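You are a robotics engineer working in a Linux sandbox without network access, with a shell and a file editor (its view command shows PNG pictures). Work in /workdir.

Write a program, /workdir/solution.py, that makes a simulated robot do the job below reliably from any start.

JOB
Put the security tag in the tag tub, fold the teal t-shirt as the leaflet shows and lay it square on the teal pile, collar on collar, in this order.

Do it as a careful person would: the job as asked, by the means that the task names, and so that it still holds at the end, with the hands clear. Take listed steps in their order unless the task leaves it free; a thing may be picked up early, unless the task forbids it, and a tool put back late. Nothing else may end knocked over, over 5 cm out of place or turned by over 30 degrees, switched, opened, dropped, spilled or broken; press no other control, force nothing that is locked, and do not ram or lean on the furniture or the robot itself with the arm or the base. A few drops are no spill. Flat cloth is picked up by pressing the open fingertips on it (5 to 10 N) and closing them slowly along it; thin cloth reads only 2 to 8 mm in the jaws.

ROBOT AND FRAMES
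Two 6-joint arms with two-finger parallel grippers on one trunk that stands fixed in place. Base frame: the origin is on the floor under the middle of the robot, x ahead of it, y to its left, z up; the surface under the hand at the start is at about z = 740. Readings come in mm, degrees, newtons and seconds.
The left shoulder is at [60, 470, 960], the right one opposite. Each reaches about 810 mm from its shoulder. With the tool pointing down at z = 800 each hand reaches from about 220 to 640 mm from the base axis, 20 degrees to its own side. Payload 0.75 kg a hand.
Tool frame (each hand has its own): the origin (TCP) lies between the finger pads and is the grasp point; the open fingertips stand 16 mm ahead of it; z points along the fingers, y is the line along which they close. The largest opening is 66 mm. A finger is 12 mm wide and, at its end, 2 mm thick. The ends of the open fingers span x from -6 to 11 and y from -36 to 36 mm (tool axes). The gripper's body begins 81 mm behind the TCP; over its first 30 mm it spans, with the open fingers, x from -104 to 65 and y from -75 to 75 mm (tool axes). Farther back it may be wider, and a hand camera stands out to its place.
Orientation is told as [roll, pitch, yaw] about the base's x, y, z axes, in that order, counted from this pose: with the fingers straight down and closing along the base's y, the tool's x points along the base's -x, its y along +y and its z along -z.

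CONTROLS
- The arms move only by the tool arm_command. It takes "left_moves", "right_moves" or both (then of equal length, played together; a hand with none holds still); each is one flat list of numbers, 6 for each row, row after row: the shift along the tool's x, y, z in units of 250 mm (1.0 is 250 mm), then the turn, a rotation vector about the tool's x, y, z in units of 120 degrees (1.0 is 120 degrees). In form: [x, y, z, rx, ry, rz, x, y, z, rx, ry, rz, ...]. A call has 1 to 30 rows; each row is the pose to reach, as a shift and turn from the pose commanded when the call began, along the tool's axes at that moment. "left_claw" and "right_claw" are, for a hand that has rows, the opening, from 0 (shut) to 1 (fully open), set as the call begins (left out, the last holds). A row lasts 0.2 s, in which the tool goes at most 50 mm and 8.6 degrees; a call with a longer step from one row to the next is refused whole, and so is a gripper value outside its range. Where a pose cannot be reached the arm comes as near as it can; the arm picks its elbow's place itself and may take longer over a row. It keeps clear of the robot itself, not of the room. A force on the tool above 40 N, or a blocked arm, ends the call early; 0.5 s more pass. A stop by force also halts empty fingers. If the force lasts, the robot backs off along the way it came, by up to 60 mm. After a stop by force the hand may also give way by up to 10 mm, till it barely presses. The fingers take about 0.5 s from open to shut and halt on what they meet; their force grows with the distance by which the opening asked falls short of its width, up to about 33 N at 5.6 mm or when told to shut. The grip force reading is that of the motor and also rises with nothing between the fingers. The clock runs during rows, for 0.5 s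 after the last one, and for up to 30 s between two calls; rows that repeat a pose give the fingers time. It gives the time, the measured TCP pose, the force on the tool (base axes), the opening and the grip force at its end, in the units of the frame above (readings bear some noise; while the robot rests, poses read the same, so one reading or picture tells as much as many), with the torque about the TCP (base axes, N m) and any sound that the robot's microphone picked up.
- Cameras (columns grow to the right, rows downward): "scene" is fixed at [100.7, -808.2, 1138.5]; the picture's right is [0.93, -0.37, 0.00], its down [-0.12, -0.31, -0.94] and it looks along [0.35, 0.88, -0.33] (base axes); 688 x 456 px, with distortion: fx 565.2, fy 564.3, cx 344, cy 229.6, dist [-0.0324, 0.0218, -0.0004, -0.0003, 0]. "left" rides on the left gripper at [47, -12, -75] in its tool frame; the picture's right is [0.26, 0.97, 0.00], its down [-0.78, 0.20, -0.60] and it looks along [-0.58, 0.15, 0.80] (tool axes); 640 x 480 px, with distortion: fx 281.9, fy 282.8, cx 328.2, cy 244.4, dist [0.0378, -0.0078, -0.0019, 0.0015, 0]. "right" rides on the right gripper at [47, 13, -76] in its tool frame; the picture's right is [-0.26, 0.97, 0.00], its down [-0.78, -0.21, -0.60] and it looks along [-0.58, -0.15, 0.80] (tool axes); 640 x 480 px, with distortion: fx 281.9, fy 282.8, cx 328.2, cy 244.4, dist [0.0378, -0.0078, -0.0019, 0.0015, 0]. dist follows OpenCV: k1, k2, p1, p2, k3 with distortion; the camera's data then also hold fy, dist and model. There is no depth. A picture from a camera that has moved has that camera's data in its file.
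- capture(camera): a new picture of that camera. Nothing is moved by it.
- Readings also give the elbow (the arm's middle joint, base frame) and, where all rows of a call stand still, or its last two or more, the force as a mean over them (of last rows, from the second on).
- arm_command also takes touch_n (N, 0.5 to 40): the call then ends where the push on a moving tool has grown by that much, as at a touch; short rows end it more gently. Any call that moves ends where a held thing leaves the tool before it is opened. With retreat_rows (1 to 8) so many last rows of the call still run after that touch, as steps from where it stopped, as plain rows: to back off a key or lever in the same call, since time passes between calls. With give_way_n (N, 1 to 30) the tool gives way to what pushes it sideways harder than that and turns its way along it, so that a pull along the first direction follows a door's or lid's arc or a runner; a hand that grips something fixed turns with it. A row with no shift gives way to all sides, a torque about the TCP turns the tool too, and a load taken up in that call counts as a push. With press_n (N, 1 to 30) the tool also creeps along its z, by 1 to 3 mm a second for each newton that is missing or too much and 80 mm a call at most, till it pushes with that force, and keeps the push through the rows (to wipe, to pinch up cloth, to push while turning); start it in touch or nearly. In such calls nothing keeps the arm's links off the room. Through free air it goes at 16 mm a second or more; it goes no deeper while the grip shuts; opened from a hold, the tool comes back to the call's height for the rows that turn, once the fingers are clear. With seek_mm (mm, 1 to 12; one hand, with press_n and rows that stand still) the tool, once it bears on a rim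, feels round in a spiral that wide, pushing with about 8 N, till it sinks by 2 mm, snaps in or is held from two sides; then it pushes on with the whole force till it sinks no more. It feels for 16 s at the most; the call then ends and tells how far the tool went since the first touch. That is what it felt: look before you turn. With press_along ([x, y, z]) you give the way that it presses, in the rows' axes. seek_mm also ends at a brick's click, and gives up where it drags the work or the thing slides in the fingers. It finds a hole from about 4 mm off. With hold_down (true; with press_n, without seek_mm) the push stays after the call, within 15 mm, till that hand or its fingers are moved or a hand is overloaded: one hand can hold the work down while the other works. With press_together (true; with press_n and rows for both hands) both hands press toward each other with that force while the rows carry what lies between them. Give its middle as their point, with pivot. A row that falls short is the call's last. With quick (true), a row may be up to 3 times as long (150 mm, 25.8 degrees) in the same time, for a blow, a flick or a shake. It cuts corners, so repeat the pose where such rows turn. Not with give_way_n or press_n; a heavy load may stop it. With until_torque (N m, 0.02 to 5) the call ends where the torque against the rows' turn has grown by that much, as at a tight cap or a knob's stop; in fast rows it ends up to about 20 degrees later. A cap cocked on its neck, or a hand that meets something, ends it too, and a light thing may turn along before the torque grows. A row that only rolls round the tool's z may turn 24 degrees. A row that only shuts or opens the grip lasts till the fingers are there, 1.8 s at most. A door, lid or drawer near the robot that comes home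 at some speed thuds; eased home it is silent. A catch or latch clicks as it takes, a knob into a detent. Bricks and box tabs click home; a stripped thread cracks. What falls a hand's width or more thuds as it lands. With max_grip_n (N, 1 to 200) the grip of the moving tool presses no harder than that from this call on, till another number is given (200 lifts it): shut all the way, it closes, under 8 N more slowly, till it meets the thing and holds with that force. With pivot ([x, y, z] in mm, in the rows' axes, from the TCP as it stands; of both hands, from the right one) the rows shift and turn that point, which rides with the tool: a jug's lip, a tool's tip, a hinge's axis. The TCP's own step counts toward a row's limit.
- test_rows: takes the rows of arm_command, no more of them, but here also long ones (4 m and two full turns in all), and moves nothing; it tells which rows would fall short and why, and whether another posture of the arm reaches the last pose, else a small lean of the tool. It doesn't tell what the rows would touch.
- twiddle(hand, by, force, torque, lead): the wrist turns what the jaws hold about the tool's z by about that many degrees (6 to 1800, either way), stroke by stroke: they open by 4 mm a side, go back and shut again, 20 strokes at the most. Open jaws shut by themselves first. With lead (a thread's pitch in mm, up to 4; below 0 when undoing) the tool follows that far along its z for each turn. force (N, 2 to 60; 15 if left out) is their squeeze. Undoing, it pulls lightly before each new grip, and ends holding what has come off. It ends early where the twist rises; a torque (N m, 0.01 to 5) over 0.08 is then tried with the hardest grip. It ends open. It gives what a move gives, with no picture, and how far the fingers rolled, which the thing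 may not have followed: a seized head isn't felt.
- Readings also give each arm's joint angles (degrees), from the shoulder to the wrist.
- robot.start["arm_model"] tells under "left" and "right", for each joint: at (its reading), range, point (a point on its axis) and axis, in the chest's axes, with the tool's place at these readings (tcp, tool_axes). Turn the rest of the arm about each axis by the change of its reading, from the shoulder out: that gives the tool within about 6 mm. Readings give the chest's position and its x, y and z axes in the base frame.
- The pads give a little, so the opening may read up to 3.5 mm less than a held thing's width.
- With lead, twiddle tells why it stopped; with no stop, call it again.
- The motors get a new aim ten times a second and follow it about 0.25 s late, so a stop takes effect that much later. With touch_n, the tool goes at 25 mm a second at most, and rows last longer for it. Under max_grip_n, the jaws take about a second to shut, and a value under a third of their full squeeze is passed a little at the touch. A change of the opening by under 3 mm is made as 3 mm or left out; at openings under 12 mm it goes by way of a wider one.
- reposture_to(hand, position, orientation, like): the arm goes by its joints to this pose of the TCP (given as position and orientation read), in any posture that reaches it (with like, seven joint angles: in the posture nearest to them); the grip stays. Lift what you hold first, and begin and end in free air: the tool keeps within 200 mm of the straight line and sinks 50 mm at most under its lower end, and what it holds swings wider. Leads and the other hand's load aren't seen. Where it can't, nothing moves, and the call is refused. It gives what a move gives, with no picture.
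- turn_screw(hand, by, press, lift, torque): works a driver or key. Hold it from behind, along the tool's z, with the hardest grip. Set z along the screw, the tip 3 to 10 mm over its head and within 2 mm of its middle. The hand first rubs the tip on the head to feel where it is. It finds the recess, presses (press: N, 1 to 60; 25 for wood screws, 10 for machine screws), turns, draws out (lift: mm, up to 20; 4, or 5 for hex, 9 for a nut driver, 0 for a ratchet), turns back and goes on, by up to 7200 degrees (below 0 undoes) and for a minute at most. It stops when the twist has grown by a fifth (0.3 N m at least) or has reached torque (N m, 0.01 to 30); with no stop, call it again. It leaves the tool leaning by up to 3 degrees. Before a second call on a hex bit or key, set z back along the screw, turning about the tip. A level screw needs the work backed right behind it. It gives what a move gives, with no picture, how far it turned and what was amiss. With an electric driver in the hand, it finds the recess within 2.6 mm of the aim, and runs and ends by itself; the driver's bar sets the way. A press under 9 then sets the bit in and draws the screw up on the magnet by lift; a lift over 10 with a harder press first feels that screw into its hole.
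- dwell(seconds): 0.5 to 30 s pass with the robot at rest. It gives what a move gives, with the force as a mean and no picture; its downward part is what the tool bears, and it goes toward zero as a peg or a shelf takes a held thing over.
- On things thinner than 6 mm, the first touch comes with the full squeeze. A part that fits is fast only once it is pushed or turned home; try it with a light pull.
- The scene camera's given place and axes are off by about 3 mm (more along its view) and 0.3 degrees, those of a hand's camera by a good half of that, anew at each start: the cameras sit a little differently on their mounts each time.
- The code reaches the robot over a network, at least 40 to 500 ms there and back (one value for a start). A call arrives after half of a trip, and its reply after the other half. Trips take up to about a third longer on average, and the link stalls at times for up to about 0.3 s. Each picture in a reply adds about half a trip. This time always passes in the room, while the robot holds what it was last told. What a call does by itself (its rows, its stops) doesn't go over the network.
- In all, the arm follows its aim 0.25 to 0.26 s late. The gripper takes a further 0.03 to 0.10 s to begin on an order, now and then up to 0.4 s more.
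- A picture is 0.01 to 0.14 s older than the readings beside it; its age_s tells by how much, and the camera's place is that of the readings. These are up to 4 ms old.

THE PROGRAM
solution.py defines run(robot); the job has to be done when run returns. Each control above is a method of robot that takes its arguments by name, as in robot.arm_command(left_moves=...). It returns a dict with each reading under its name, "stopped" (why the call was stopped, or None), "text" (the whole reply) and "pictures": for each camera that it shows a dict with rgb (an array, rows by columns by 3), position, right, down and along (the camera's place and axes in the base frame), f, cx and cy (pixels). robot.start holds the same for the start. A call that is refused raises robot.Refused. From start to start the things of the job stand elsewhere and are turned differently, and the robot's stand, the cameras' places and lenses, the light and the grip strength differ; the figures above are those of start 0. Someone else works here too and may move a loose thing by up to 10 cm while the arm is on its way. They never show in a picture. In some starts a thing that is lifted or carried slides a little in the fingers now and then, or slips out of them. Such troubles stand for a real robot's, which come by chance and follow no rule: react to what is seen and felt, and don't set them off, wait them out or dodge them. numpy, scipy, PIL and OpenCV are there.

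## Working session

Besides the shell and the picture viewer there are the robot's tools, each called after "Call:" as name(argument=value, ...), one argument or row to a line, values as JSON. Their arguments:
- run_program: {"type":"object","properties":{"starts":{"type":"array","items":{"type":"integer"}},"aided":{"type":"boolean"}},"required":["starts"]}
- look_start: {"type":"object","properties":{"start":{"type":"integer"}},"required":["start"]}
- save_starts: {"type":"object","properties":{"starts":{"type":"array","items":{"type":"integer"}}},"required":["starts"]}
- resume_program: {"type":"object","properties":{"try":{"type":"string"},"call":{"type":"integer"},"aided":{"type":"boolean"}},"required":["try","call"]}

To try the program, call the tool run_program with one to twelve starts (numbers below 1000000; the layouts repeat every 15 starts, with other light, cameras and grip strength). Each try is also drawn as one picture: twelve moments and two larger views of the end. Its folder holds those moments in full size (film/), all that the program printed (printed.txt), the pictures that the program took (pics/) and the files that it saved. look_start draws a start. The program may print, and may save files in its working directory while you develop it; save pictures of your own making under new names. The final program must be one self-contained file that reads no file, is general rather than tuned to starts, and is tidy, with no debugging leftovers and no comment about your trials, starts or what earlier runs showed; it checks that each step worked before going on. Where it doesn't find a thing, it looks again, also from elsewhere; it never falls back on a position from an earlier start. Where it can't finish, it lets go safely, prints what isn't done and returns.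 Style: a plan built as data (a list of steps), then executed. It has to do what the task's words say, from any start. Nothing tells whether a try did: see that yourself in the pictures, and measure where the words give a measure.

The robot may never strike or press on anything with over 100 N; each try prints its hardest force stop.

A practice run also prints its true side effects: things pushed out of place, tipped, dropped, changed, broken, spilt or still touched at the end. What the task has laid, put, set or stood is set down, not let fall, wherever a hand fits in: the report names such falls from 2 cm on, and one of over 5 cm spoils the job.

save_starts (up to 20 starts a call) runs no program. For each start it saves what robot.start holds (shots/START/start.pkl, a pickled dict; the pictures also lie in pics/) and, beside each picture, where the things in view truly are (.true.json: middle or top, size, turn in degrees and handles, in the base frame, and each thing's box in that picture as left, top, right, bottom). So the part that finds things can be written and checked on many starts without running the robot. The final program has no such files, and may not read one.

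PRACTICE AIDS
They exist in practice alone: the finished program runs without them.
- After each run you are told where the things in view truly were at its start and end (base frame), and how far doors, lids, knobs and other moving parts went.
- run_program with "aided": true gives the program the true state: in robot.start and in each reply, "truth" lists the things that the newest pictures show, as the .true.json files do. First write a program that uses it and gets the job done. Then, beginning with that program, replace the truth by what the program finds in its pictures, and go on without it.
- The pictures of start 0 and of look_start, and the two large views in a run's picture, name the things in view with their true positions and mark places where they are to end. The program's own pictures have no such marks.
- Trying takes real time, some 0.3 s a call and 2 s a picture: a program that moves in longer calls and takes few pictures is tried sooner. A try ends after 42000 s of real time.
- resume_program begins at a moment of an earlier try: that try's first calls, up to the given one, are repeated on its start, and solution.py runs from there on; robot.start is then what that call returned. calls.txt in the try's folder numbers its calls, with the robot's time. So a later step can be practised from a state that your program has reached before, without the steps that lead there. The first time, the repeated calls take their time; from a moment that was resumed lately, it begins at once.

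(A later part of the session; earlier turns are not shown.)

```bash
cd /workdir/dev; cat p2.py p3.py
```

```text
# ---------------------------------------------------------------- seeing

class View:
    """One picture, sorted into the colours of the table and of the things on it."""

    def __init__(self, picture, mount, arm=None, reading=None):
        self.mount, self.arm = mount, arm
        self.position = np.array(picture["position"], float)
        self.axes = np.array([picture["right"], picture["down"], picture["along"]], float).T
        self.matrix = np.array([[picture["f"], 0, picture["cx"]], [0, picture["fy"], picture["cy"]], [0, 0, 1]])
        self.distortion = np.array(picture["dist"], float)
        self.angles = arm.joints(*arm.read(reading)) if arm else None
        self.found = {}
        image = np.log(cv2.GaussianBlur(picture["rgb"].astype(np.float32), (0, 0), 0.8) + 6)
        red, green, blue = np.moveaxis(image, 2, 0)
        brown = (red - green > 0.08) & (red - green < 0.45) & (green - blue > 0) & (green - blue < 0.45) & (red > 4.5)
        brown &= np.abs(red - 2 * green + blue) < 0.2
        red, green, blue = np.moveaxis(image - (np.median(image[brown], axis=0) if brown.any() else 0), 2, 0)
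        cool, yellow = (green + blue) / 2 - red, green - blue
        self.levels = {"teal": cool, "yellow": yellow, "white": cool}
        masks = {"table": (np.abs(cool) < 0.16) & (np.abs(yellow) < 0.17) & (green > -0.75),
                 "teal": (cool > 0.6) & (yellow < 0) & (yellow > -0.5) & (green > -0.8),
                 "yellow": (yellow > 0.35) & (green - red > -0.15) & (green - red < 0.25) & (green > -0.6),
                 "white": (cool > 0.19) & (cool < 0.6) & (yellow < -0.08) & (green > -0.5),
                 "pale": (cool > 0.1) & (cool < 0.6) & (yellow < 0.2) & (green > -0.4)}
        masks["orange"] = (cool < -0.1) & (red > 0)  #DEV
        masks["white"] &= cv2.dilate(masks["teal"].astype(np.uint8), np.ones((5, 5))) == 0  # blurred edges of cloth
        self.masks = {name: cv2.morphologyEx(mask.astype(np.uint8), cv2.MORPH_OPEN, np.ones((3, 3)))
                      for name, mask in masks.items()}

    def frame(self):
        """The camera's place and axes, corrected by the calibration."""
        position, axes = self.position + self.axes @ self.mount[:3], self.axes @ rotation(self.mount[3:])
        if self.arm is None:
            return position, axes
        (read, read_axes), (true, true_axes) = self.arm.pose(self.angles), self.arm.pose(self.angles + self.arm.offsets)
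        turn = true_axes @ read_axes.T
        return true + turn @ (position - read), turn @ axes

    def sample(self, name, points):
        """A colour's mask at points of the room; 0 outside the picture."""
        position, axes = self.frame()
        x, y, z = np.moveaxis((points - position) @ axes, -1, 0)
        x, y = x / np.maximum(z, 1), y / np.maximum(z, 1)
        square = np.minimum(x * x + y * y, 3)
        k1, k2, p1, p2, _ = self.distortion
        scale = 1 + k1 * square + k2 * square ** 2
        column = self.matrix[0, 0] * (x * scale + 2 * p1 * x * y + p2 * (square + 2 * x * x)) + self.matrix[0, 2]
        row = self.matrix[1, 1] * (y * scale + 2 * p2 * x * y + p1 * (square + 2 * y * y)) + self.matrix[1, 2]
        return pick(self.masks[name], np.stack([column, row], -1)).astype(np.float32)

    def edges(self, colour):
        """Where a colour borders on what it lies on: rays (x/z, y/z) and outward directions."""
        if colour not in self.found:
            mask, level = self.masks[colour], self.levels[colour]
            contours = cv2.findContours(mask, cv2.RETR_LIST, cv2.CHAIN_APPROX_NONE)[0]
            spots = np.vstack([c[::4, 0] for c in contours if len(c) > 16] + [[[0, 0]]])
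            soft = cv2.GaussianBlur(mask.astype(np.float32), (0, 0), 2.0)
            slope = np.dstack([cv2.Sobel(soft, cv2.CV_32F, 1, 0), cv2.Sobel(soft, cv2.CV_32F, 0, 1)])
            outward = -slope[spots[:, 1], spots[:, 0]]
            outward /= np.linalg.norm(outward, axis=1, keepdims=True) + 1e-9
            across = spots[:, None] + outward[:, None] * np.arange(-2.5, 6.6, 0.5)[:, None]
            ground = self.masks["table"] | self.masks["teal"] & ~mask
            clean = (pick(mask, across[:, :1]) * pick(ground, across[:, -3:])).all(axis=1)
            profile = pick(np.exp(-level), across, cv2.INTER_LINEAR)
            inside = np.clip((profile - profile[:, -1:]) / (profile[:, :1] - profile[:, -1:] + 1e-6), 0, 1)
            pixels = spots + outward * (inside.sum(axis=1, keepdims=True) / 2 - 2.75)
            rays = cv2.undistortPoints(pixels[:, None], self.matrix, self.distortion)[:, 0]
            self.found[colour] = rays[clean], outward[clean]
        return self.found[colour]


def pick(image, pixels, mode=cv2.INTER_NEAREST):
    pixels = np.clip(pixels, -9, 9999).astype(np.float32)
    return cv2.remap(image, pixels[..., 0], pixels[..., 1], mode)


class Shape:
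    """A thing's model: flat outline or convex solid, at a pose that the pictures refine."""

    def __init__(self, colour, points, pose, solid=True, play=()):
        """play: (shifts of the points for one unit, likely units) for each way the shape may vary."""
        self.colour, self.base, self.solid = colour, np.array(points, float), solid
        self.modes = np.array([mode for mode, _ in play]).reshape(len(play), *self.base.shape)
        self.values = np.r_[pose, np.zeros(len(play))]
        self.spread = np.r_[60.0, 60.0, 25.0, [spread for _, spread in play]]
        self.support = 0.0

    @property
    def pose(self):
        return self.values[:3]

    def own_points(self):
        return self.base + np.tensordot(self.values[3:], self.modes, 1)

    def points(self):
        return placed(self.own_points(), self.pose)

    def match(self, view, limit):
        """Pairs a view's edges with sides of the silhouette: rays, ends of the sides, and noise."""
        position, axes = view.frame()
        seen = (self.points() - position) @ axes
        ahead = np.flatnonzero(seen[:, 2] > 15)
        flat = seen[:, :2] / np.maximum(seen[:, 2:], 15)
        if self.solid and len(ahead) > 2:
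            first = ahead[cv2.convexHull(flat[ahead].astype(np.float32), clockwise=True, returnPoints=False).ravel()]
            second = np.roll(first, -1)
        else:
            first = ahead[np.isin((ahead + 1) % len(seen), ahead)]
            second = (first + 1) % len(seen)
        rays, outward = view.edges(self.colour)
        if not len(first) or not len(rays):
            return rays[:0], first[:0], second[:0], np.zeros(0)
        side = flat[second] - flat[first]
        length = np.linalg.norm(side, axis=1) + 1e-9
        to = rays[:, None] - flat[first]
        share = np.clip((to * side).sum(axis=2) / length ** 2, 0, 1)
        depth = 1 / ((1 - share) / seen[first, 2] + share / seen[second, 2])
        gap = np.linalg.norm(to - share[..., None] * side, axis=2) * depth
        gap[outward @ (side[:, ::-1] * [-1, 1]).T < 0.7 * length] = np.inf
        index, nearest = np.arange(len(rays)), gap.argmin(axis=1)
        keep = gap[index, nearest] < limit
        noise = np.hypot(0.7 / view.matrix[0, 0], 1.5 / depth[index, nearest])
        return rays[keep], first[nearest][keep], second[nearest][keep], noise[keep]


def fit(shapes, views, calibration=(), limits=(45, 30, 20, 12, 8, 6, 5)):
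    """Fits shapes, and the given calibration values, to the edges in the views.

    calibration lists (array, inverse covariance about zero); the arrays are changed in place.
    """
    blocks = [(shape.values, np.diag(shape.spread ** -2)) for shape in shapes] + list(calibration)
    prior = block_diag(*[matrix for _, matrix in blocks])
    expected = np.concatenate([np.r_[shape.pose, np.zeros(len(shape.modes))] for shape in shapes]
                              + [np.zeros(len(array)) for array, _ in calibration])

    def errors(pairs):
        frames = {view: view.frame() for view in views}
        points = {shape: shape.points() for shape in shapes}
        found = []
        for (shape, view), (rays, first, second, noise) in pairs.items():
            seen = (points[shape] - frames[view][0]) @ frames[view][1]
            plane = np.cross(seen[first], seen[second])
            found.append(((plane[:, :2] * rays).sum(axis=1) + plane[:, 2]) / np.hypot(*plane[:, :2].T) / noise)
        return np.concatenate(found)

    for limit in limits:
        pairs = {(shape, view): shape.match(view, limit) for shape in shapes for view in views}
        error, slopes = errors(pairs), []
        for array, _ in blocks:
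            for k in range(len(array)):
                array[k] += 0.01
                slopes.append((errors(pairs) - error) / 0.01)
                array[k] -= 0.01
        slopes, now, change = np.array(slopes).T, np.concatenate([a for a, _ in blocks]), np.zeros(len(prior))
        for _ in range(4):
            weighted = slopes.T * 0.15 / ((limit / 5) ** 2 + (error + slopes @ change) ** 2)
            change = np.linalg.solve(weighted @ slopes + prior, prior @ (expected - now) - weighted @ error)
        for array, _ in blocks:
            array += change[:len(array)]
            change = change[len(array):]
    for shape in shapes:
        shape.support = sum(len(shape.match(view, limits[-1])[0]) for view in views)


CELL = 4.0
MAP_CORNER = np.array([120.0, -760.0])
MAP = np.stack(np.meshgrid(np.arange(120, 860, CELL), np.arange(-760, 760, CELL)), -1)


def sightings(views, colours, z, cells=MAP):
    """A map of the table at height z: how many of the views show one of the colours."""
    points = np.dstack([cells, np.full(cells.shape[:2], z)])
    return sum((view.sample(colour, points) for view in views for colour in colours), np.zeros(cells.shape[:2]))


def evidence(views, colour, z):
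    """A map that is near 1 where the views show a colour, and near -1 where they show something else."""
    present, absent = sightings(views, [colour], z), sightings(views, {"table", "teal", "yellow"} - {colour}, z)
    return (present - absent) / (present + absent + 0.5)


def closed(chart, gap):
    """The cells of a map that are set, with gaps narrower than so many cells filled in."""
    return cv2.morphologyEx((chart > 0).astype(np.uint8), cv2.MORPH_CLOSE, np.ones((gap, gap)))


def clearance(chart):
    """How far each cell of a map is from the nearest one that is not set, in mm."""
    return cv2.distanceTransform(chart.astype(np.uint8), cv2.DIST_L2, 5) * CELL


def footprint(points, margin=0.0, corner=MAP_CORNER, size=MAP.shape[:2], solid=False):
    """The cells of a map that an outline covers."""
    cells = np.zeros(size, np.uint8)
    outline = np.round((np.asarray(points)[:, :2] - corner) / CELL * 16).astype(np.int32)
    outline = cv2.convexHull(outline) if solid else outline
    cv2.fillPoly(cells, [outline], 1, shift=4)
    if margin:
        cv2.polylines(cells, [outline], True, 1, int(2 * margin / CELL), shift=4)
    return cells.astype(np.float32)


def search(chart, points, turns, solid, where):
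    """The pose at which an outline best fits a map, and how well the part in view fits: 1 at best."""
    half = int(distance(points, (0, 0)).max() / CELL) + 9

    def mean(image, cells):
        return cv2.filter2D(image, -1, cells / cells.sum(), borderType=cv2.BORDER_CONSTANT)

    best = -np.inf, None, None, None
    for turn in turns:
        inner, near, outer = (footprint(placed(points, [0, 0, turn]), margin, -half * CELL, (2 * half + 1,) * 2, solid)
                              for margin in (0, 10, 26))
        inside, around = mean(chart, inner), -mean(chart, outer - near)
        _, score, _, (column, row) = cv2.minMaxLoc(where * (inside + around + np.minimum(inside, around)))
        if score > best[0]:
            best = score, (row, column), turn, (inner, outer - near)
    _, spot, turn, parts = best
    quality = [sign * mean(chart, part)[spot] / (mean(np.abs(chart), part)[spot] + 0.03)
               for sign, part in zip((1, -1), parts)]
    return np.r_[MAP[spot], turn], min(quality)


def rounded_box(length, width, radius, levels):
    """Points on a box with round corners; levels lists (z, inset)."""
    return np.array([[*(np.sign(heading(corner + 45)) * (np.array([length, width]) / 2 - radius - inset)
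                        + radius * heading(corner + turn)), z]
                     for z, inset in levels for corner in (0, 90, 180, 270) for turn in (0, 45, 90)])


def find(views, colour, points, z, turns, mask=1.0, where=1.0, solid=True, least=0.5):
    """The shape of a thing that the views show, or None. Maps tell what counts (mask) and where its middle may be."""
    pose, quality = search(evidence(views, colour, z) * mask, points, turns, solid, where)
    note('   find', colour, len(points), pose, round(quality, 2))  #DEV
    return Shape(colour, points, pose, solid) if quality > least else None


def area(views, colour, points):
    """How much of a colour the best of the views shows inside a flat outline, in square mm."""
    return max((sightings([view], [colour], points[0, 2]) * footprint(points)).sum() for view in views) * CELL ** 2


FINE_MAP = np.stack(np.meshgrid(np.arange(140, 780, CELL / 2), np.arange(-640, 700, CELL / 2)), -1)


def silhouette(views, z, other=None):
    """The outline of the largest teal patch at height z, leaving out what another shape covers."""
    votes = -sightings(views, ["table"], z, FINE_MAP)
    for view in views:
        teal = sightings([view], ["teal"], z, FINE_MAP)
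        if other is not None:
            eye, corners = view.frame()[0], other.points()
            shadow = eye[:2] + (corners[:, :2] - eye[:2]) * (eye[2] - z) / (eye[2] - corners[:, 2:])
            teal *= 1 - footprint((shadow - FINE_MAP[0, 0]) * 2, 24, 0, FINE_MAP.shape[:2], True)
        votes += teal
    cells = closed(cv2.GaussianBlur(votes, (0, 0), 1.0) - 0.3, 5)
    contours = cv2.findContours(cells, cv2.RETR_EXTERNAL, cv2.CHAIN_APPROX_NONE)[0]
    require(contours, "the shirt is not in view")
    return FINE_MAP[0, 0] + CELL / 2 * max(contours, key=cv2.contourArea)[:, 0]


def farthest(points, direction):
    reach = points @ heading(direction)
    return points[reach > reach.max() - 2].mean(axis=0)


def extent(points, axis, sign, low, high):
    """How far an outline reaches one way along an axis, between two values of the other axis."""
    lanes = [sign * points[np.abs(points[:, 1 - axis] - lane) <= 2, axis] for lane in np.arange(low, high, 4.0)]
    ends = [lane.max() for lane in lanes if len(lane)]
    require(ends, "a part of the shirt is not where it should be")
    return np.median(ends)


def oblong(outline, turn):
    """Pose, length, and widths at the back and the front of a roughly oblong outline."""
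    for _ in range(3):
        points = within(outline, [0, 0, turn])
        low, high = np.percentile(points, [3, 97], axis=0)
        middle, half = (low + high) / 2, (high - low) / 2
        front, back = (extent(points - middle, 0, sign, -0.7 * half[1], 0.7 * half[1]) for sign in (1, -1))
        left, right = np.array([[extent(points - middle, 1, sign, start, start + half[0] / 2)
                                 for start in (-0.8 * half[0], 0.2 * half[0])] for sign in (1, -1)])
        centre = (left - right) / 2
        place = placed(middle + [(front - back) / 2, centre.mean()], [0, 0, turn])
        turn += bearing([half[0], centre[1] - centre[0]])
    return np.r_[place, turn], front + back, left + right


# ---------------------------------------------------------------- the things

# The shirt's own frame: x toward the collar, the origin midway between the tips of the sleeves.
# It comes face up, with the hem thrown slantwise over the chest.
RUMPLED = [(-87, 204, 742), (-73, 167, 742), (-125, 168, 743), (-180, 169, 744), (-248, 213, 746), (-276, 171, 750),
           (-232, 88, 750), (-190, 6, 750), (-146, -80, 750), (-101, -163, 749), (-76, -167, 742), (-87, -204, 742),
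           (1, -262, 742), (37, -207, 742), (68, -151, 742), (109, -52, 742), (100, -35, 742), (95, 0, 742),
           (100, 35, 742), (109, 52, 742), (68, 151, 742), (37, 207, 742), (1, 262, 742)]
RUMPLED_HEM, RUMPLED_TOP = RUMPLED[1:8], RUMPLED[14:]
HEM_CORNER, SHOULDER = (-248, 213), (83, 115)  # where it is first picked up
# Face down: the side that lies open, and the whole outline with the other side folded in.
OPEN_SIDE = [(100, -35, 742), (95, 0, 742), (100, 35, 742), (109, 52, 742), (68, 151, 742), (37, 207, 742),
             (1, 262, 742), (-87, 204, 742), (-74, 167, 742), (-200, 168, 742), (-335, 168, 742), (-335, 40, 742)]
HALF_FOLDED = OPEN_SIDE + [(-335, -92, 746), (100, -70, 746), (109, -52, 742)]
PILE = np.array([(x, side * y, z) for side in (1, -1) for x, y, z in [
    (-117, 0, 746), (-114, 62, 746), (-106, 83, 746), (20, 91, 746), (90, 93, 746), (112, 53, 746),
    (-111, 0, 795), (-108, 60, 795), (-102, 84, 795), (20, 92, 795), (87, 90, 795), (98, 53, 795)]], float)
PILE_WITH_SHIRT = np.vstack([PILE, rounded_box(220, 186, 12, [(818, 0)])])
PILE_TOP, PILE_LENGTH, PILE_WIDTH = 802.0, 229.0, 189.0
TUB = rounded_box(131, 81, 8, [(741, 3), (780, 0)])
TAG = np.vstack([rounded_box(60, 22, 6, [(741, 0), (750, 0)]),
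                 rounded_box(24, 24, 11, [(752, 0), (763, 4)]) + [18, 0, 0]])

Folded = namedtuple("Folded", "pose length widths outline")


class Cell:
    """The robot, and what it knows of the table."""

    def __init__(self, robot):
        self.robot = robot
        self.hands = Hands(robot)
        self.arms = self.hands.arms
        self.mounts = {camera: np.zeros(6) for camera in (*SIDES, "scene")}
        self.overview = self.take_in(robot.start)  # the views of the whole table
        self.views = []  # the views that the next step goes by
        self.shirt = self.folded = self.pile = self.tub = None
        self.bare_spots = []  # where the tag was sought in vain
        self.home = None  # where the pile belongs, once it has been moved
        self.laid = False  # whether the shirt has been put on the pile
        self.retries = 0  # of the step in hand

    def take_in(self, reply):
        return [View(picture, self.mounts[camera], self.arms.get(camera), self.hands.reading)
                for camera, picture in reply["pictures"].items()]

    def look(self, *cameras):
        return [view for camera in cameras for view in self.take_in(self.robot.capture(camera=camera))]

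    def look_from(self, posts):
        """Pictures from the hands at posts, which are shifted a little when a step is tried again."""
        shift = np.array([25, 25 * (-1) ** self.retries, 0, 0, 0, 0]) * bool(self.retries)
        self.hands.go({side: post + shift for side, post in posts.items()}, opening=OPENING)
        return self.look(*posts)

    def calibration(self):
        mount = np.diag(np.array([1.5, 1.5, 1.5, 0.15, 0.15, 0.15]) ** -2)
        return ([(arm.offsets, arm.offsets_prior()) for arm in self.arms.values()]
                + [(values, mount if camera in SIDES else mount / 3) for camera, values in self.mounts.items()])

    def off_pile(self):
        return 1 - footprint(self.pile.points(), 40, solid=True)


LOOKOUTS = [{"left": way((260, 200), 1115, 0), "right": way((260, -260), 1115, 0)},
            {"left": way((400, 330), 1100, -80), "right": way((400, -330), 1100, 80)},
            {"left": way((400, 200), 1080, 40), "right": way((400, -200), 1080, -40)},
            {"left": way((280, 430), 1080, 0, (-12, 0)), "right": way((280, -60), 1080, 0, (-12, 0))}]


def survey(cell):
    for posts in LOOKOUTS[2:] if cell.retries else LOOKOUTS[:2]:
        cell.overview += cell.look_from(posts)


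def see_things(cell):
    """Finds shirt, pile and tub, and with them the errors of the arms and cameras."""
    views = cell.overview
    cell.shirt = find(views, "teal", RUMPLED, 744, range(-180, 180, 5), solid=False)
    require(cell.shirt, "the shirt is not to be seen")
    fit([cell.shirt], views, cell.calibration(), (70, 50, 35, 25, 15, 10))
    cell.pile = find(views, "teal", PILE, 780, range(-45, 46, 6), 1 - footprint(cell.shirt.points(), 20))
    require(cell.pile, "the pile is not to be seen")
    cell.tub = find(views, "yellow", TUB, 760, range(-90, 90, 10))
    require(cell.tub, "the tub is not to be seen")
    fit([cell.shirt, cell.pile, cell.tub], views, cell.calibration(), (25, 15, 10, 7, 5))
    note('   things', cell.shirt.pose, cell.pile.pose, cell.tub.pose)  #DEV
```

```bash
cd /workdir/dev; cat p4.py p5.py
```

```text
# ---------------------------------------------------------------- the tag

def find_tag(cell, views, where=1.0):
    tabletop = closed(sightings(cell.overview, ["table", "teal"], TABLE), 19)  # the floor is as pale as the tag
    where = where * tabletop * (1 - footprint(cell.pile.points(), solid=True))
    for spot in cell.bare_spots:
        where = where * (distance(MAP, spot) > 30)
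    found = find(views, "white", TAG * [0.8, 0.6, 1], 750, range(-90, 90, 15), where=where, least=0.62)
    if found is None:
        return None
    both_ways = [Shape("white", TAG, found.pose + [0, 0, turn]) for turn in (0, 180)]
    for shape in both_ways:
        fit([shape], views, limits=(12, 8, 5, 4, 1.5))
    return max(both_ways, key=lambda shape: shape.support)


def locate_tag(cell):
    """The tag's pose; looks from one place after another till it shows."""
    tag = None if cell.retries else find_tag(cell, cell.overview)
    views = []
    for first, second in (LOOKOUTS[:2], LOOKOUTS[2:]):
        if tag is None:
            views += cell.look_from(first) + cell.look_from(second)
            tag = find_tag(cell, views)
    require(tag, "the tag is not to be seen")
    return tag.pose


def free_spot(cell):
    """A bare place on the table that both hands reach."""
    room = clearance(evidence(cell.overview, "teal", TABLE + 2) < -0.5)
    for arm in cell.arms.values():
        room[distance(MAP, arm.shoulder) > 580] = 0
    room[MAP[..., 0] < 280] = 0
    return MAP.reshape(-1, 2)[room.argmax()]


def off_trunk(xy, z, yaw):
    """A waypoint that leans enough to keep the gripper's body off the robot's trunk."""
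    return way(xy, z, yaw, (-max(0, 280 - xy[0]) / 3, 0))


def take_tag(cell, side, pose):
    """Looks closely at the tag and grips it across; gives the waypoint of the grip."""
    hands = cell.hands
    yaw = wrap(pose[2], -30 if side == "left" else 20, 180)
    hands.go({side: off_trunk(pose, TABLE + 170, yaw)}, {side: off_trunk(pose, TABLE + 90, yaw)}, opening=OPENING)
    views = cell.look(side)
    tag = find_tag(cell, views, footprint([pose, pose], 150))
    if tag is None:
        cell.bare_spots.append(pose)
        raise Trouble("the tag is no longer where it was")
    on_cloth = area(views, "teal", placed(rounded_box(70, 50, 8, [(745, 0)]), tag.pose)) > 700
    grip = off_trunk(placed([12 if on_cloth else 3, 0], tag.pose), TABLE + (12 if on_cloth else 4),
                     wrap(tag.pose[2], yaw, 180))
    grip[2] += 16 * abs(np.sin(np.radians(grip[4:] @ heading(grip[3] + 90))))
    note('   tag', tag.pose, tag.support, on_cloth, grip)  #DEV
    hands.go({side: raised(grip, 70)}, {side: raised(grip, 35)}, opening=46)
    hands.settle([side])
    hands.go({side: grip}, step=20)
    hands.stay([side], opening=0)
    require(8 < hands.width(side) < 34, "the fingers missed the tag")
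    return grip


def set_tag_down(cell, side, goal):
    hands = cell.hands
    hands.settle([side])
    hands.go({side: goal}, step=20)
    hands.stay([side], opening=hands.width(side) + 9)
    hands.go({side: raised(goal, 90)})


def look_at_tub(cell):
    views = cell.look_from({"right": way((max(cell.tub.pose[0] - 30, 250), cell.tub.pose[1]), 960, 0, (-15, 0))})
    tub = find(views, "yellow", TUB, 760, range(-90, 90, 10))
    if tub is None:
        tub = find(cell.look_from(LOOKOUTS[0]) + cell.look("scene"), "yellow", TUB, 760, range(-90, 90, 10))
    require(tub, "the tub is not to be seen")
    fit([tub], views, limits=(15, 10, 7, 5))
    note('   tub', tub.pose, tub.support)  #DEV
    cell.tub = tub
    return views


def move_tag(cell):
    """Carries the tag low to the tub, by way of a spot on the table if only the left hand reaches it."""
    hands = cell.hands
    pose = locate_tag(cell)
    if distance(pose, cell.arms["right"].shoulder) > 590:
        hands.go({"right": LOOKOUTS[1]["right"]})
        grip = take_tag(cell, "left", pose)
        goal = way(free_spot(cell), grip[2] + 1, 0)
        hands.go({"left": raised(grip, 32)}, {"left": raised(goal, 32)})
        set_tag_down(cell, "left", goal)
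        pose = goal[[0, 1, 3]]
    hands.go({"left": LOOKOUTS[1]["left"]})
    look_at_tub(cell)
    grip = take_tag(cell, "right", pose)
    across = wrap(cell.tub.pose[2] + 90, 0, 180)
    goal = off_trunk(cell.tub.pose, grip[2] + 7, across - np.copysign(45, across))
    goal[:3] += goal[4] * np.array([0.25, 0, -0.4])  # leaning fingers need more room at the far rim
    hands.go({"right": raised(grip, 50)}, {"right": raised(goal, 45)})
    set_tag_down(cell, "right", goal)


def see_tag_in_tub(cell):
    views = look_at_tub(cell)
    floor = placed(rounded_box(112, 62, 8, [(754, 0)]), cell.tub.pose)
    note('   in tub', area(views, "pale", floor), area(views, "white", floor), area(views, "yellow", floor)); tag('tub')  #DEV
    require(area(views, "pale", floor) > 300, "the tag is not in the tub")


# ---------------------------------------------------------------- handling cloth

def level_grip(arm, xy, z, axis, near_yaw=None):
    """A waypoint at which the fingers close along a bearing, with both tips at one height."""
    outward = bearing(xy[:2] - arm.shoulder[:2])
    yaw = wrap(axis - 90, outward if near_yaw is None else near_yaw, 180)
    try:
        point = arm.within_reach(way(xy, z - 14, yaw), wrap(yaw, outward, 180))
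    except Trouble:
        point = arm.within_reach(way(xy, z - 14, yaw))
    return raised(point, 14 + 6 * np.sin(np.radians(np.linalg.norm(point[4:]))))


def straddle(arm, edge, inward, opening, near_yaw, outside=7):
    """A grip with one finger on the cloth and the other just outside its edge."""
    return level_grip(arm, edge[:2] + (opening / 2 - outside) * heading(inward), TABLE + 2, inward, near_yaw)


def firm(cell, spots):
    """The aims that press the fingertips on spots with about 10 N; an arm is softer the farther it reaches."""
    return {side: raised(point, -np.clip(2 + (distance(point, cell.arms[side].shoulder) - 300) / 35, 3, 12))
            for side, point in spots.items()}


def press_on(cell, spots, opening):
    """Sets the open fingers on cloth, and goes deeper with a hand that is not felt to bear on it."""
    hands = cell.hands
    hands.go(above(spots, 65), above(spots, 20), opening=opening)
    hands.settle(spots)
    friction = {side: hands.upward_force(side) for side in spots}
    hands.go(firm(cell, spots), step=12)
    light = {side: point for side, point in spots.items() if hands.upward_force(side) < friction[side] + 3.5}
    for side in light:
        cell.arms[side].trim[2] -= 3.5
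    if light:
        hands.go(firm(cell, light), step=12)


def pinch(cell, grips, opening, lift):
    """Pinches cloth up; gives the waypoints at which the fingers began to close."""
    hands = cell.hands
    press_on(cell, grips, opening)
    pressed = {side: cell.arms[side].waypoint(hands.reading) for side in grips}
    peek(cell, 'before', *(grips if K('peek', 0) else ()))  #DEV
    hands.stay(grips, opening=0)
    hands.go(above(grips, lift), step=20)
    require(min(map(hands.width, grips)) > 0.8, "the fingers missed the cloth")
    return pressed


def drag(cell, spots, start, goal, z, axis, opening, near_yaws):
    """Slides the shirt from one pose to another under open fingers, set on spots of its own frame."""
    def stop(share, yaws):
        pose = start + share * (goal - start)
        return {side: level_grip(cell.arms[side], placed(spot, pose), z, pose[2] + axis, yaws.get(side))
                for side, spot in spots.items()}

    yaws = {side: point[3] for side, point in stop(0.5, near_yaws).items()}
    first, *path = [stop(share, yaws) for share in np.linspace(0, 1, 7)]
    cell.hands.go(above(first, 150))
    press_on(cell, first, opening)
    cell.hands.go(*[firm(cell, spots) for spots in path], step=16)
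    cell.hands.go(above(path[-1], 80), step=25)


def stroke_out(cell, strokes, length, opening=20):
    """Lets go of cloth and strokes the pinched part flat; strokes gives each hand's bearing and height."""
    hands = cell.hands
    hands.stay(strokes, opening=opening)
    hands.go(*[{side: np.r_[hands.aim(side)[:2] + far * heading(toward), z + up, hands.aim(side)[3:]]
                for side, (toward, z) in strokes.items()}
               for far, up in ((14, 0), (length, 0), (length + 5, 70))], step=15)


def gable(start, end):
    """Waypoints that fold cloth over while it hangs straight down from the fingers."""
    points = []
    for share, height in ((0.12, 0.3), (0.44, 0.95), (0.56, 1), (0.9, 0.28)):
        points.append(start + share * (end - start))
        points[-1][2] = max(TABLE + 4 + 0.46 * height * distance(start, end), end[2] + 3 if share > 0.5 else 0)
    return points + [end]
```

```bash
cd /workdir/dev; cat p7.py p8.py; echo ------; cat k.py spy.py r0.py e14.py; echo -----; cat m1.py m2.py m3.py; cat r16.py
```

```text
# ---------------------------------------------------------------- the pile
# The folded shirt keeps its shape only when both hands carry it, and the left one does not reach the pile.
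# So the pile is slid toward the middle of the table to take the shirt, and then back to its place.

ASIDE = np.array([432.0, 168.0, 27.0])  # where the folded shirt waits beside the pile
CREEP = 0.4  # the share of the fingers' way along its side that a pushed pile follows


def arc(start, goal, share):
    """A pose on the arc that leads from one pose to another."""
    turn = goal[2] - start[2]
    chord = about_z((share - 1) * turn / 2)[:2, :2] @ (goal - start)[:2]
    return np.r_[start[:2] + chord * share * np.sinc(share * turn / 360) / np.sinc(turn / 360), start[2] + share * turn]


def course(start, goal):
    """The way from one pose to another: along the pile's length, and across it."""
    return within(goal, [start[0], start[1], (start[2] + goal[2]) / 2])


def find_pile(cell, views):
    mask = footprint([cell.pile.pose, cell.pile.pose if cell.home is None else cell.home], 260)
    if not cell.laid:
        mask *= 1 - footprint(cell.folded.outline, 12)
    pile = find(views, "teal", PILE_WITH_SHIRT if cell.laid else PILE, 790, range(-48, 61, 6), mask, least=0.25)
    require(pile, "the pile is not to be seen")
    fit([pile], views, limits=(30, 20, 12, 8, 5))
    note('   pile', pile.pose, pile.support, piles())  #DEV
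    cell.pile = pile


def see_pile(cell):
    y = cell.pile.pose[1]
    cell.views = cell.look_from({"left": way((380, 230), 1050, -45), "right": way((290, y + 30), 1100, 0)})
    cell.views += cell.look_from({"right": way((400, y - 130), 1100, 50)}) + cell.look("scene")
    find_pile(cell, cell.views)


def draw_aside(cell):
    see_pile(cell)
    near = np.clip(cell.folded.pose[0] - 270, 30, 50)  # clear of the trunk
    drag(cell, {"left": (48, near - 95), "right": (-88, near)}, cell.folded.pose, ASIDE, TABLE + 8, 107, 24,
         {"left": 30})
    cell.folded = cell.folded._replace(pose=ASIDE)


def see_packet_aside(cell):
    views = cell.look_from({"left": way((300, 170), 1090, 0), "right": way((330, -130), 1090, 20)})
    measure_packet(cell, views)
    pose = cell.folded.pose
    require(distance(pose, ASIDE) < 35 and abs(pose[2] - ASIDE[2]) < 14, "the folded shirt has not come along")
    find_pile(cell, views + cell.views[1:])


def meeting_place(cell):
    """A pose for the pile that both hands reach well, and that it gets to clear of the other things."""
    free = sightings(cell.overview + cell.views, ["table"], TABLE) + footprint(cell.pile.points(), 30, solid=True)
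    room = clearance(closed(free, 5) > footprint(cell.tub.points(), solid=True))
    ends = np.vstack([np.linspace((x, -94), (x, 94), 9) for x in (-115, 115)])
    start = cell.pile.pose

    def worth(goal):
        swept = np.array([placed(ends, arc(start, goal, share)) for share in np.linspace(0.1, 1, 19)])
        gap = pick(room, (swept - MAP_CORNER) / CELL).min()
        stretch = distance(placed((122, 60), goal), cell.arms["left"].shoulder)
        worth.last = gap, stretch, course(start, goal)  #DEV
        return (min(gap, 35) - 0.3 * max(stretch - 630, 0) - 0.02 * course(start, goal)[0] ** 2
                - 0.2 * abs(goal[2] - 22) - 0.5 * max(420 - goal[0], 0))

    goal = max((np.array([x, -95.0, turn]) for x in range(400, 520, 5) for turn in range(3, 43, 3)), key=worth)
    note('   meet', start, goal, worth(goal), worth.last)  #DEV
    return goal


def push_pile(cell, side, goal, lean):
    """Pushes the pile along an arc with the backs of two open fingers, as far as the hand reaches."""
    hands, arm, start = cell.hands, cell.arms[side], cell.pile.pose
    along, across = course(start, goal)
    slide = np.clip(along / CREEP - along, -60, 60)
    behind = -np.sign(across)
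    # A pile turns about a point that is the nearer, the farther off its middle it is pushed.
    lever = np.clip(7000 * np.radians(goal[2] - start[2]) / across, -35, 35) - 12

    def pusher(share, gap=0.0, up=0.0):
        pose = arc(start, goal, share)
        toward = pose[2] - 90 * behind
        spot = placed((lever + slide * (share - 0.5), behind * (97 + gap)), pose)
        point = way(spot, TABLE + 8 - 4 * share + up, toward)
        if side == "left":
            point = arm.within_reach(arm.leaning(point, toward, lean), toward)
        else:
            point = arm.within_reach(point + np.r_[0, 0, 0, 0, lean * heading(toward)])
        return {side: raised(point, 36 * abs(np.sin(np.radians(point[4:] @ heading(pose[2])))))}

    def reached(share):
        return distance(placed((lever, behind * 97), arc(start, goal, share)), arm.shoulder) < 700

    end = max(filter(reached, np.linspace(0, 1, 41)), default=0.0)
    require(end > 0, f"the {side} hand does not reach the pile")
    hands.go(pusher(0, 30, 170), opening=OPENING)
    hands.go(pusher(0, 30, 25))
    hands.settle([side])
    cell.pile.values = np.array(arc(start, goal, end))
    hands.go(pusher(0, 18), *map(pusher, np.linspace(0, end, 9)), step=16)
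    peek(cell, 'pushed', 'scene'); note(piles(), cell.pile.pose, lever, slide)  #DEV
    hands.go(pusher(end, 25, 8), pusher(end, 40, 170))


def fetch_pile(cell):
    if cell.home is None:
        cell.home = cell.pile.pose.copy()
    push_pile(cell, "right", meeting_place(cell), 20)


def see_both(cell):
    views = cell.look_from({"left": way((300, 130), 1090, 0), "right": way((330, -130), 1090, 20)})
    find_pile(cell, views + cell.look("scene"))
    tag('ov met')  #DEV
    measure_packet(cell, views)
    require(cell.pile.pose[1] > -135, "the pile has not come along")


def lay_on_pile(cell):
    """Hangs the folded shirt from its fold and lays it down on the pile, collar first."""
    hands, (start, length, widths, outline) = cell.hands, cell.folded
    opening, tilt = 52 + 6 * cell.retries, 15
    goal = np.r_[placed((-1, 4), cell.pile.pose), cell.pile.pose[2]]
    half, hang = widths[0] / 2 - 30, PILE_LENGTH - 0.66 * opening + 4
    fold, top = -length / 2, PILE_TOP + hang + 35
    end = 0.66 * opening - PILE_LENGTH / 2 - 1

    def stop(pose, ahead, z):
        inward = (16, 21) if pose is start else (24, 15)
        return {side: cell.arms[side].within_reach(way(
            placed((ahead, sign * half), pose), z, pose[2] - 90,
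            tilt * heading(pose[2]) + lean * heading(pose[2] - 90 * sign)))
            for side, sign, lean in zip(SIDES, (1, -1), inward)}

    grips = stop(start, fold - 4 + opening / 2, TABLE + 5 + opening / 2 * np.sin(np.radians(tilt)))
    # The shirt hangs straight when the left hand takes a little more of the fold than the right one.
    right, left = (extent(within(outline, start), 0, -1, *lane) for lane in ((-72, -40), (40, 72)))
    note('   back', left - right)  #DEV
    for side, sign in zip(SIDES, (1, -1)):
        grips[side][:2] += sign * np.clip((right + 10 - left) / 2, -8, 8) * heading(start[2])
    hands.go(above(grips, 150))
    pinch(cell, grips, opening, 20)
    hands.go(stop(start, fold + 50, 810), stop(start, -fold - 85, TABLE + length - 50), stop(start, -fold - 80, top),
             step=22, eased=True)
    hands.go(stop(goal, 122, top), step=20, eased=True)
    hands.settle(SIDES)
    hands.stay(SIDES, 4)
    peek(cell, 'over pile', 'scene')  #DEV
    cell.laid = True
    hands.go(stop(goal, 122, PILE_TOP + hang + 12), stop(goal, 92, PILE_TOP + hang - 15),
             stop(goal, end + 50, PILE_TOP + 80), stop(goal, end, PILE_TOP + 24), step=16, eased=True)
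    hands.stay(SIDES, opening=40)
    hands.go(stop(goal, end - 30, PILE_TOP + 24), stop(goal, end - 55, PILE_TOP + 28),
             stop(goal, end - 55, PILE_TOP + 120), step=18)


def look_down_on_pile(cell):
    pose = cell.pile.pose
    cell.hands.go({"left": way((330, 190), 1090, -20), "right": way(placed((-85, 35), pose), 1100, pose[2], (-6, 0))},
                  opening=OPENING)
    cell.views = cell.look("right")
    peek(cell, 'ov laid')  #DEV
    cell.folded = cell.folded._replace(outline=silhouette(cell.views, PILE_TOP + 13))
    note('   overhang', overhang(cell), area(cell.views, "orange", placed(rounded_box(140, 100, 8, [(828, 0)]), pose)))  #DEV


def overhang(cell):
    points = within(cell.folded.outline, cell.pile.pose)
    return (np.abs(points) - [PILE_LENGTH / 2, PILE_WIDTH / 2]).max()


def see_shirt_on_pile(cell):
    require(cell.laid, "the shirt is not on the pile")
    look_down_on_pile(cell)
    require(overhang(cell) < 60, "the shirt hangs off the pile")


def square_up(cell):
    """Pats both sides at once where the shirt juts out most, just above the top of the pile."""
    hands, pose = cell.hands, cell.pile.pose

    def stop(ahead, half, up=4):
        return {side: cell.arms[side].within_reach(way(
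            placed((ahead, sign * half), pose), PILE_TOP + up, pose[2] - 90, 16 * heading(pose[2] - 90 * sign)))
            for side, sign in zip(SIDES, (1, -1))}

    for allowed in (7, 12, 14):
        points = within(cell.folded.outline, pose)
        ahead, out = farthest(np.c_[points[:, 0], np.abs(points[:, 1])], 90)
        if out < PILE_WIDTH / 2 + allowed:
            return
        ahead = np.clip(ahead, -75, 75)
        hands.go(stop(ahead, out + 40, 110), stop(ahead, out + 40), stop(ahead, out + 15), opening=30)
        for half in (103, 92):
            hands.settle(SIDES)
            hands.go(stop(ahead, half), step=10)
        hands.go(stop(ahead, out + 20, 12), stop(ahead, out + 40, 110), step=25)
        look_down_on_pile(cell)


def see_shirt_square(cell):
    require(overhang(cell) < 17, f"the shirt juts out {overhang(cell):.0f} mm over the pile")


def return_pile(cell):
    """The left hand pushes as far as it reaches; the right one then has room to go on."""
    if cell.home is None:
        return
    if cell.pile.pose[1] > -150:
        cell.hands.go({"right": way((400, -400), 1050, 0)})
        push_pile(cell, "left", cell.home, 35)
        cell.hands.go({"left": way((350, 250), 1000, -40)})
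        see_pile(cell)
    if abs(course(cell.pile.pose, cell.home)[1]) > 15:
        push_pile(cell, "right", cell.home - np.r_[8 * heading(cell.home[2] + 90), 0], 24)


def see_pile_home(cell):
    if cell.home is not None:
        see_pile(cell)
        cell.look_from({'right': way(placed((-85, 35), cell.pile.pose), 1100, cell.pile.pose[2], (-6, 0))}); peek(cell, 'ov end', 'scene')  #DEV
        require(distance(cell.pile.pose, cell.home) < 35 and abs(cell.pile.pose[2] - cell.home[2]) < 20,
                "the pile is not back in its place")


# ---------------------------------------------------------------- the plan

# check looks whether act has worked; again looks whether it can be tried once more.
Step = namedtuple("Step", "name act check again tries", defaults=(None, 3))

PLAN = [
    Step("find the shirt, the pile and the tub", survey, see_things, tries=2),
    Step("put the security tag in the tub", move_tag, see_tag_in_tub, tries=7),
    Step("draw the shirt in front of the robot", draw_in, see_shirt_in_front),
    Step("spread it face down and fold its near side in", spread, see_half_folded, see_shirt_in_front),
    Step("set it straight", straighten, see_half_folded, tries=1),
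    Step("fold its far side and sleeve in", fold_far_side, see_strip, see_half_folded),
    Step("fold hem and collar together, face up", halve, see_packet, see_strip),
    Step("draw the folded shirt aside", draw_aside, see_packet_aside, see_packet),
    Step("slide the pile within reach of both hands", fetch_pile, see_both, see_pile),
    Step("lay the shirt on the pile", lay_on_pile, see_shirt_on_pile, see_both),
    Step("pat it square", square_up, see_shirt_square, tries=1),
]
# This is done also when the plan breaks off.
TIDY_UP = [
    Step("slide the pile back to its place", return_pile, see_pile_home, see_pile),
]


def let_go(cell):
    """Lowers what the hands hold, opens them and lifts them clear."""
    hands = cell.hands
    for arm in cell.arms.values():
        arm.aim = arm.waypoint(hands.reading)
    low = {side: hands.aim(side) for side in SIDES if hands.holds(side)}
    for point in low.values():
        over_things = any(distance(point, thing.pose) < 190 for thing in (cell.pile, cell.tub))
        point[2] = min(point[2], PILE_TOP + 30 if over_things else TABLE + 25)
    if low:
        hands.go(low, step=20)
        hands.stay(low, opening=34)
    hands.go({side: raised(hands.aim(side), max(0, 930 - hands.aim(side)[2])) for side in SIDES}, step=25)


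def works(cell, name, action):
    """Runs an action; if it runs into trouble, says so and lets go."""
    try:
        if action:
            action(cell)
        return True
    except (Trouble, cell.robot.Refused, ValueError, cv2.error) as trouble:
        print(f"{name}: {trouble}")
        note('TROUBLE', name, trouble)  #DEV
        if action is not let_go:
            works(cell, "let go", let_go)
        return False


def perform(cell, step):
    for cell.retries in range(step.tries):
        note('STEP', step.name, cell.retries)  #DEV
        if cell.retries and not works(cell, step.name, step.again):
            break
        works(cell, step.name, step.act)
        if works(cell, step.name, step.check):
            return True
    return False


def run(robot):
    cell = Cell(robot)
    robot.hands = cell.hands  #DEV
    undone = list(PLAN)
    while undone and perform(cell, undone[0]):
        undone.pop(0)
    undone += [step for step in TIDY_UP if not perform(cell, step)]
    works(cell, "let go", let_go)
    print("Not done: " + "; ".join(step.name for step in undone) + "." if undone else "Done.")
------
KNOBS = {}
def K(name, default): return KNOBS.get(name, default)


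import pickle, time
np.set_printoptions(precision=1, suppress=True, linewidth=200)
LOG = []
def note(*a):
    with open('notes.txt', 'a') as f: print(*a, file=f)
class Spy:
    def __init__(s, robot):
        s.r = robot; s.start = robot.start; s.Refused = robot.Refused; s.hands = None; s.n = 0; s.t0 = time.time()
        LOG.append({**robot.start, 'call': 'start'})
    def __getattr__(s, name):
        def f(**kw):
            rep = getattr(s.r, name)(**kw); s.n += 1
            d = {**rep, 'call': name, 'n': s.n, 'args': {k: v for k, v in kw.items() if 'moves' not in k}}; LOG.append(d)
            if name == 'arm_command':
                for h in SIDES:
                    if h + '_moves' in kw and s.hands:
                        a = s.hands.arms[h]; m = a.miss(rep); d[h + '_dbg'] = dict(angles=a.angles.copy(), play=a.play.copy(), trim=a.trim.copy(), aim=a.aim.copy(), offsets=a.offsets.copy())
                        note(f"{s.n:3d} t={rep['time']:.1f} w={time.time()-s.t0:.0f} {h[0]} n={len(kw[h+'_moves'])//6} at={a.waypoint(rep)} miss={m[:3]} F={np.array(rep[h+'_ft_force'])} g={rep[h+'_grip_width']} gf={rep[h+'_finger_force']} {str(rep['stopped'])[:90] if rep['stopped'] else ''}")
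            else: note(f"{s.n:3d} {name} {kw if name!='test_rows' else ''}")
            for t in rep.get('truth', []):
                if t['name'] == 'teal t-shirt' and name == 'capture' and kw['camera'] == 'scene': note('    SHIRT', t.get('own_corners'), 'neck', t.get('neck'), 'top', t.get('top_z'), 'open', t.get('lies_open'))
            return rep
        return f
    def save(s):
        for d in LOG:
            for p in d.get('pictures', {}).values():
                if not isinstance(p['rgb'], bytes): p['rgb'] = cv2.imencode('.png', p['rgb'])[1].tobytes()
        pickle.dump(LOG, open('log.pkl', 'wb'))

def tag(name):
    LOG[-1].setdefault('tags', []).append(name); note('####', name)
def peek(cell, name, *cams):
    for c in cams: cell.robot.capture(camera=c)
    tag(name)
def piles():
    F = {}
    for d in LOG:
        for t in d.get('truth', []):
            if 'folded' in t['name']: F[round((t['centre'][2] - 750) / 21)] = (*t['centre'][:2], t['yaw'] + 90)
    return np.array([F[k] for k in sorted(F)]).astype(int).tolist()
CENTRES={0:(501,142),1:(430,76),2:(499,60),3:(442,114),4:(464,99),5:(414,80),6:(478,105),7:(489,132),8:(462,107),9:(431,35),10:(434,-29),11:(433,118),12:(431,1),13:(419,25),14:(443,178)}
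def layout(robot):
    t=[t for t in robot.start.get('truth', []) if t['name']=='teal t-shirt']
    return min(CENTRES,key=lambda k:np.hypot(*np.subtract(CENTRES[k],t[0]['centre'][:2]))) if t else None
VARS = {}
plain_run = run
def run(robot):
    robot = Spy(robot); k = layout(robot); KNOBS.update(VARS.get(k, {})); note('VAR', k, KNOBS)
    try: plain_run(robot)
    finally: robot.save()
def resumed(robot):
    cell = Cell(robot); robot.hands = cell.hands
    k = min(STATES, key=lambda k: abs(STATES[k]['t'] - robot.start['time'])); s = STATES[k]; note('STATE', k, robot.start['time'])
    for h, a in cell.arms.items(): a.offsets[:] = s['off'][h]; a.aim = a.waypoint(robot.start)
    for h, m in cell.mounts.items(): m[:] = s['mounts'][h]
    cell.pile = Shape('teal', PILE, np.array(s['pile'])); cell.tub = Shape('yellow', TUB, np.array(s['tub']))
    return cell
def run(robot):
    robot.start.setdefault('pictures', {}); robot = Spy(robot)
    try: trial(resumed(robot))
    finally: robot.save()

-----
"""m1.py RUN START:x,y,turned ... : end state of a final-build try, in the true frame of the pile's top packet"""
import sys,glob,json,os,types,numpy as np,cv2
import final as S
np.set_printoptions(precision=0,suppress=True,linewidth=200)
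M={'left':([47,-12,-75],[[.26,.97,0],[-.78,.2,-.6],[-.58,.15,.8]]),'right':([47,13,-76],[[-.26,.97,0],[-.78,-.21,-.6],[-.58,-.15,.8]])}
def reading(c,p):
    u,_,vt=np.linalg.svd(np.array([p['right'],p['down'],p['along']]).T@np.array(M[c][1])); A=u@vt; R=A@S.DOWN
    return {c+'_position':np.array(p['position'])-A@M[c][0],c+'_orientation':np.degrees([np.arctan2(R[2,1],R[2,2]),-np.arcsin(R[2,0]),np.arctan2(R[1,0],R[0,0])])}
def pics(d):
    for f in sorted(glob.glob(d+'/pics/*.png')):
        n,c=os.path.basename(f)[:-4].split('_')[:2]; p=json.load(open(f[:-4]+'.json')); p['rgb']=cv2.imread(f)[:,:,::-1].copy(); yield int(n),c,p
def load(run,st):
    P=list(pics(f'/workdir/runs/{run:03d}_start{st}')); start={'pictures':{}}
    for n,c,p in P[:3]:
        if c in M: start.update(reading(c,p))
    cell=S.Cell(types.SimpleNamespace(start=start))
    def view(n,c,p):
        v=S.View(p,cell.mounts[c],cell.arms.get(c),reading(c,p) if c in M else None); v.masks['rgb']=p['rgb'][:,:,::-1].copy(); v.n=n; v.cam=c; return v
    cell.overview=[view(*q) for q in P[:7]]; S.see_things(cell)
    return cell,P,view
def grid(ims,cols):
    while len(ims)%cols: ims.append(ims[0]*0)
    cv2.imwrite('z.png',np.vstack([np.hstack(ims[i:i+cols]) for i in range(0,len(ims),cols)]))
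if __name__=='__main__':
  ims=[]
  for a in sys.argv[2:]:
    st,pose=a.split(':'); pose=np.array(pose.split(','),float)+[0,0,90]; cell,P,view=load(int(sys.argv[1]),st)
    V=[view(*q) for q in P[-4:] if q[1]=='right']; pts=S.within(S.silhouette(V,813),pose)
    e=[S.extent(pts,0,1,-75,75),S.extent(pts,0,-1,-70,70),S.extent(pts,1,1,-80,80),S.extent(pts,1,-1,-80,80)]
    print(st,'LxW',np.ptp(pts,axis=0),'median edges off the pile f/b/l/r',np.array(e)-[114.5,114.5,94.5,94.5],'most out',np.r_[pts[:,0].max(),-pts[:,0].min(),pts[:,1].max(),-pts[:,1].min()]-[114.5,114.5,94.5,94.5],'pile moved',round(S.distance(pose,cell.pile.pose)),round(pose[2]-cell.pile.pose[2]))
    X,Y=np.meshgrid(np.arange(145,-135,-1.),np.arange(135,-135,-1.),indexing='ij'); v=min(V,key=lambda v:S.distance(v.position,pose))
    im=np.ascontiguousarray(v.sample('rgb',S.placed(np.dstack([X,Y,np.full_like(X,815)]),pose)).astype(np.uint8))
    cv2.rectangle(im,(135-94,145-114),(135+94,145+114),(0,0,255),1); cv2.rectangle(im,(135-109,145-129),(135+109,145+129),(0,200,255),1)
    cv2.putText(im,st,(4,16),0,0.55,(0,0,255),2); ims.append(im)
  grid(ims,4)
"""m2.py RUN STARTS : the last straight-down picture of the laid shirt, and the scene camera's last picture"""
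from m1 import *
ims=[]
for st in sys.argv[2:]:
    cell,P,view=load(int(sys.argv[1]),st)
    scenes=[i for i,q in enumerate(P) if q[1]=='scene']
    k=max(i for i in range(len(P)-1) if P[i][1]=='right' and P[i+1][1]=='left'); j=max(i for i in scenes if i<k)
    V=[view(*q) for q in P[j-2:j+1]]; pile=S.find(V,'teal',S.PILE,790,range(-48,61,6),S.footprint([(460,-110)]*2,170),least=0.2); S.fit([pile],V,limits=(30,20,12,8,5)); pose=pile.pose
    v=view(*P[k]); o=S.silhouette([v],815); pts=S.within(o,pose); p,L,W=S.oblong(o,pose[2])
    print(st,'pats',k-j-1,'LxW',np.ptp(pts,axis=0),'W back/front',W,'turn',round(p[2]-pose[2],1),'most out f/b/l/r',np.r_[pts[:,0].max(),-pts[:,0].min(),pts[:,1].max(),-pts[:,1].min()]-[114.5,114.5,94.5,94.5])
    X,Y=np.meshgrid(np.arange(140,-130,-1.),np.arange(120,-120,-1.),indexing='ij')
    im=np.ascontiguousarray(v.sample('rgb',S.placed(np.dstack([X,Y,np.full_like(X,815)]),pose)).astype(np.uint8))
    cv2.rectangle(im,(120-94,140-114),(120+94,140+114),(0,0,255),1); cv2.rectangle(im,(120-109,140-129),(120+109,140+129),(0,200,255),1); cv2.putText(im,st,(4,16),0,0.55,(0,0,255),2)
    s=view(*P[scenes[-1]]); pos,ax=s.frame(); c=(np.r_[cell.pile.pose[:2],790]-pos)@ax; u=s.matrix@c/c[2]; r=165*s.matrix[0,0]/c[2]
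    side=cv2.warpAffine(s.masks['rgb'],np.array([[r/140,0,u[0]-r],[0,r/140,u[1]-r*135/140]]),(280,270),flags=cv2.WARP_INVERSE_MAP|cv2.INTER_CUBIC)
    ims.append(np.hstack([im,side]))
grid(ims,3)
"""m3.py RUN STARTS : every overhead left+right pair after the spreading"""
from m1 import *
rows=[]
def ortho(v,z=748,x0=160,x1=640,y0=-200,y1=360,s=.55):
    X,Y=np.meshgrid(np.arange(x1,x0,-1/s),np.arange(y1,y0,-1/s),indexing='ij'); return v.sample('rgb',np.dstack([X,Y,np.full_like(X,z)])).astype(np.uint8)
for st in sys.argv[2:]:
    cell,P,view=load(int(sys.argv[1]),st); ims=[]
    for a,b in zip(P[7:],P[8:]):
        if a[1]=='left' and b[1]=='right' and 1150<a[2]['position'][2]<1190 and -215<b[2]['position'][1]:
            out,im=ortho(view(*a)),ortho(view(*b)); dark=(out.max(2)<75)&(im.max(2)>out.max(2)); out[dark]=im[dark]
            out=np.ascontiguousarray(out); cv2.putText(out,f'{st} {a[0]}',(4,16),0,0.55,(0,0,255),2); ims.append(out)
    rows+=ims[-5:]
grid(rows,5)
def trial(cell):
    o = placed(rounded_box(229, 189, 8, [(0, 0)]), ASIDE)[:, :2]
    cell.folded = Folded(ASIDE.copy(), 229, 0, o)
    for f in (see_both, lay_on_pile, see_shirt_on_pile): works(cell, 'a', f)
```

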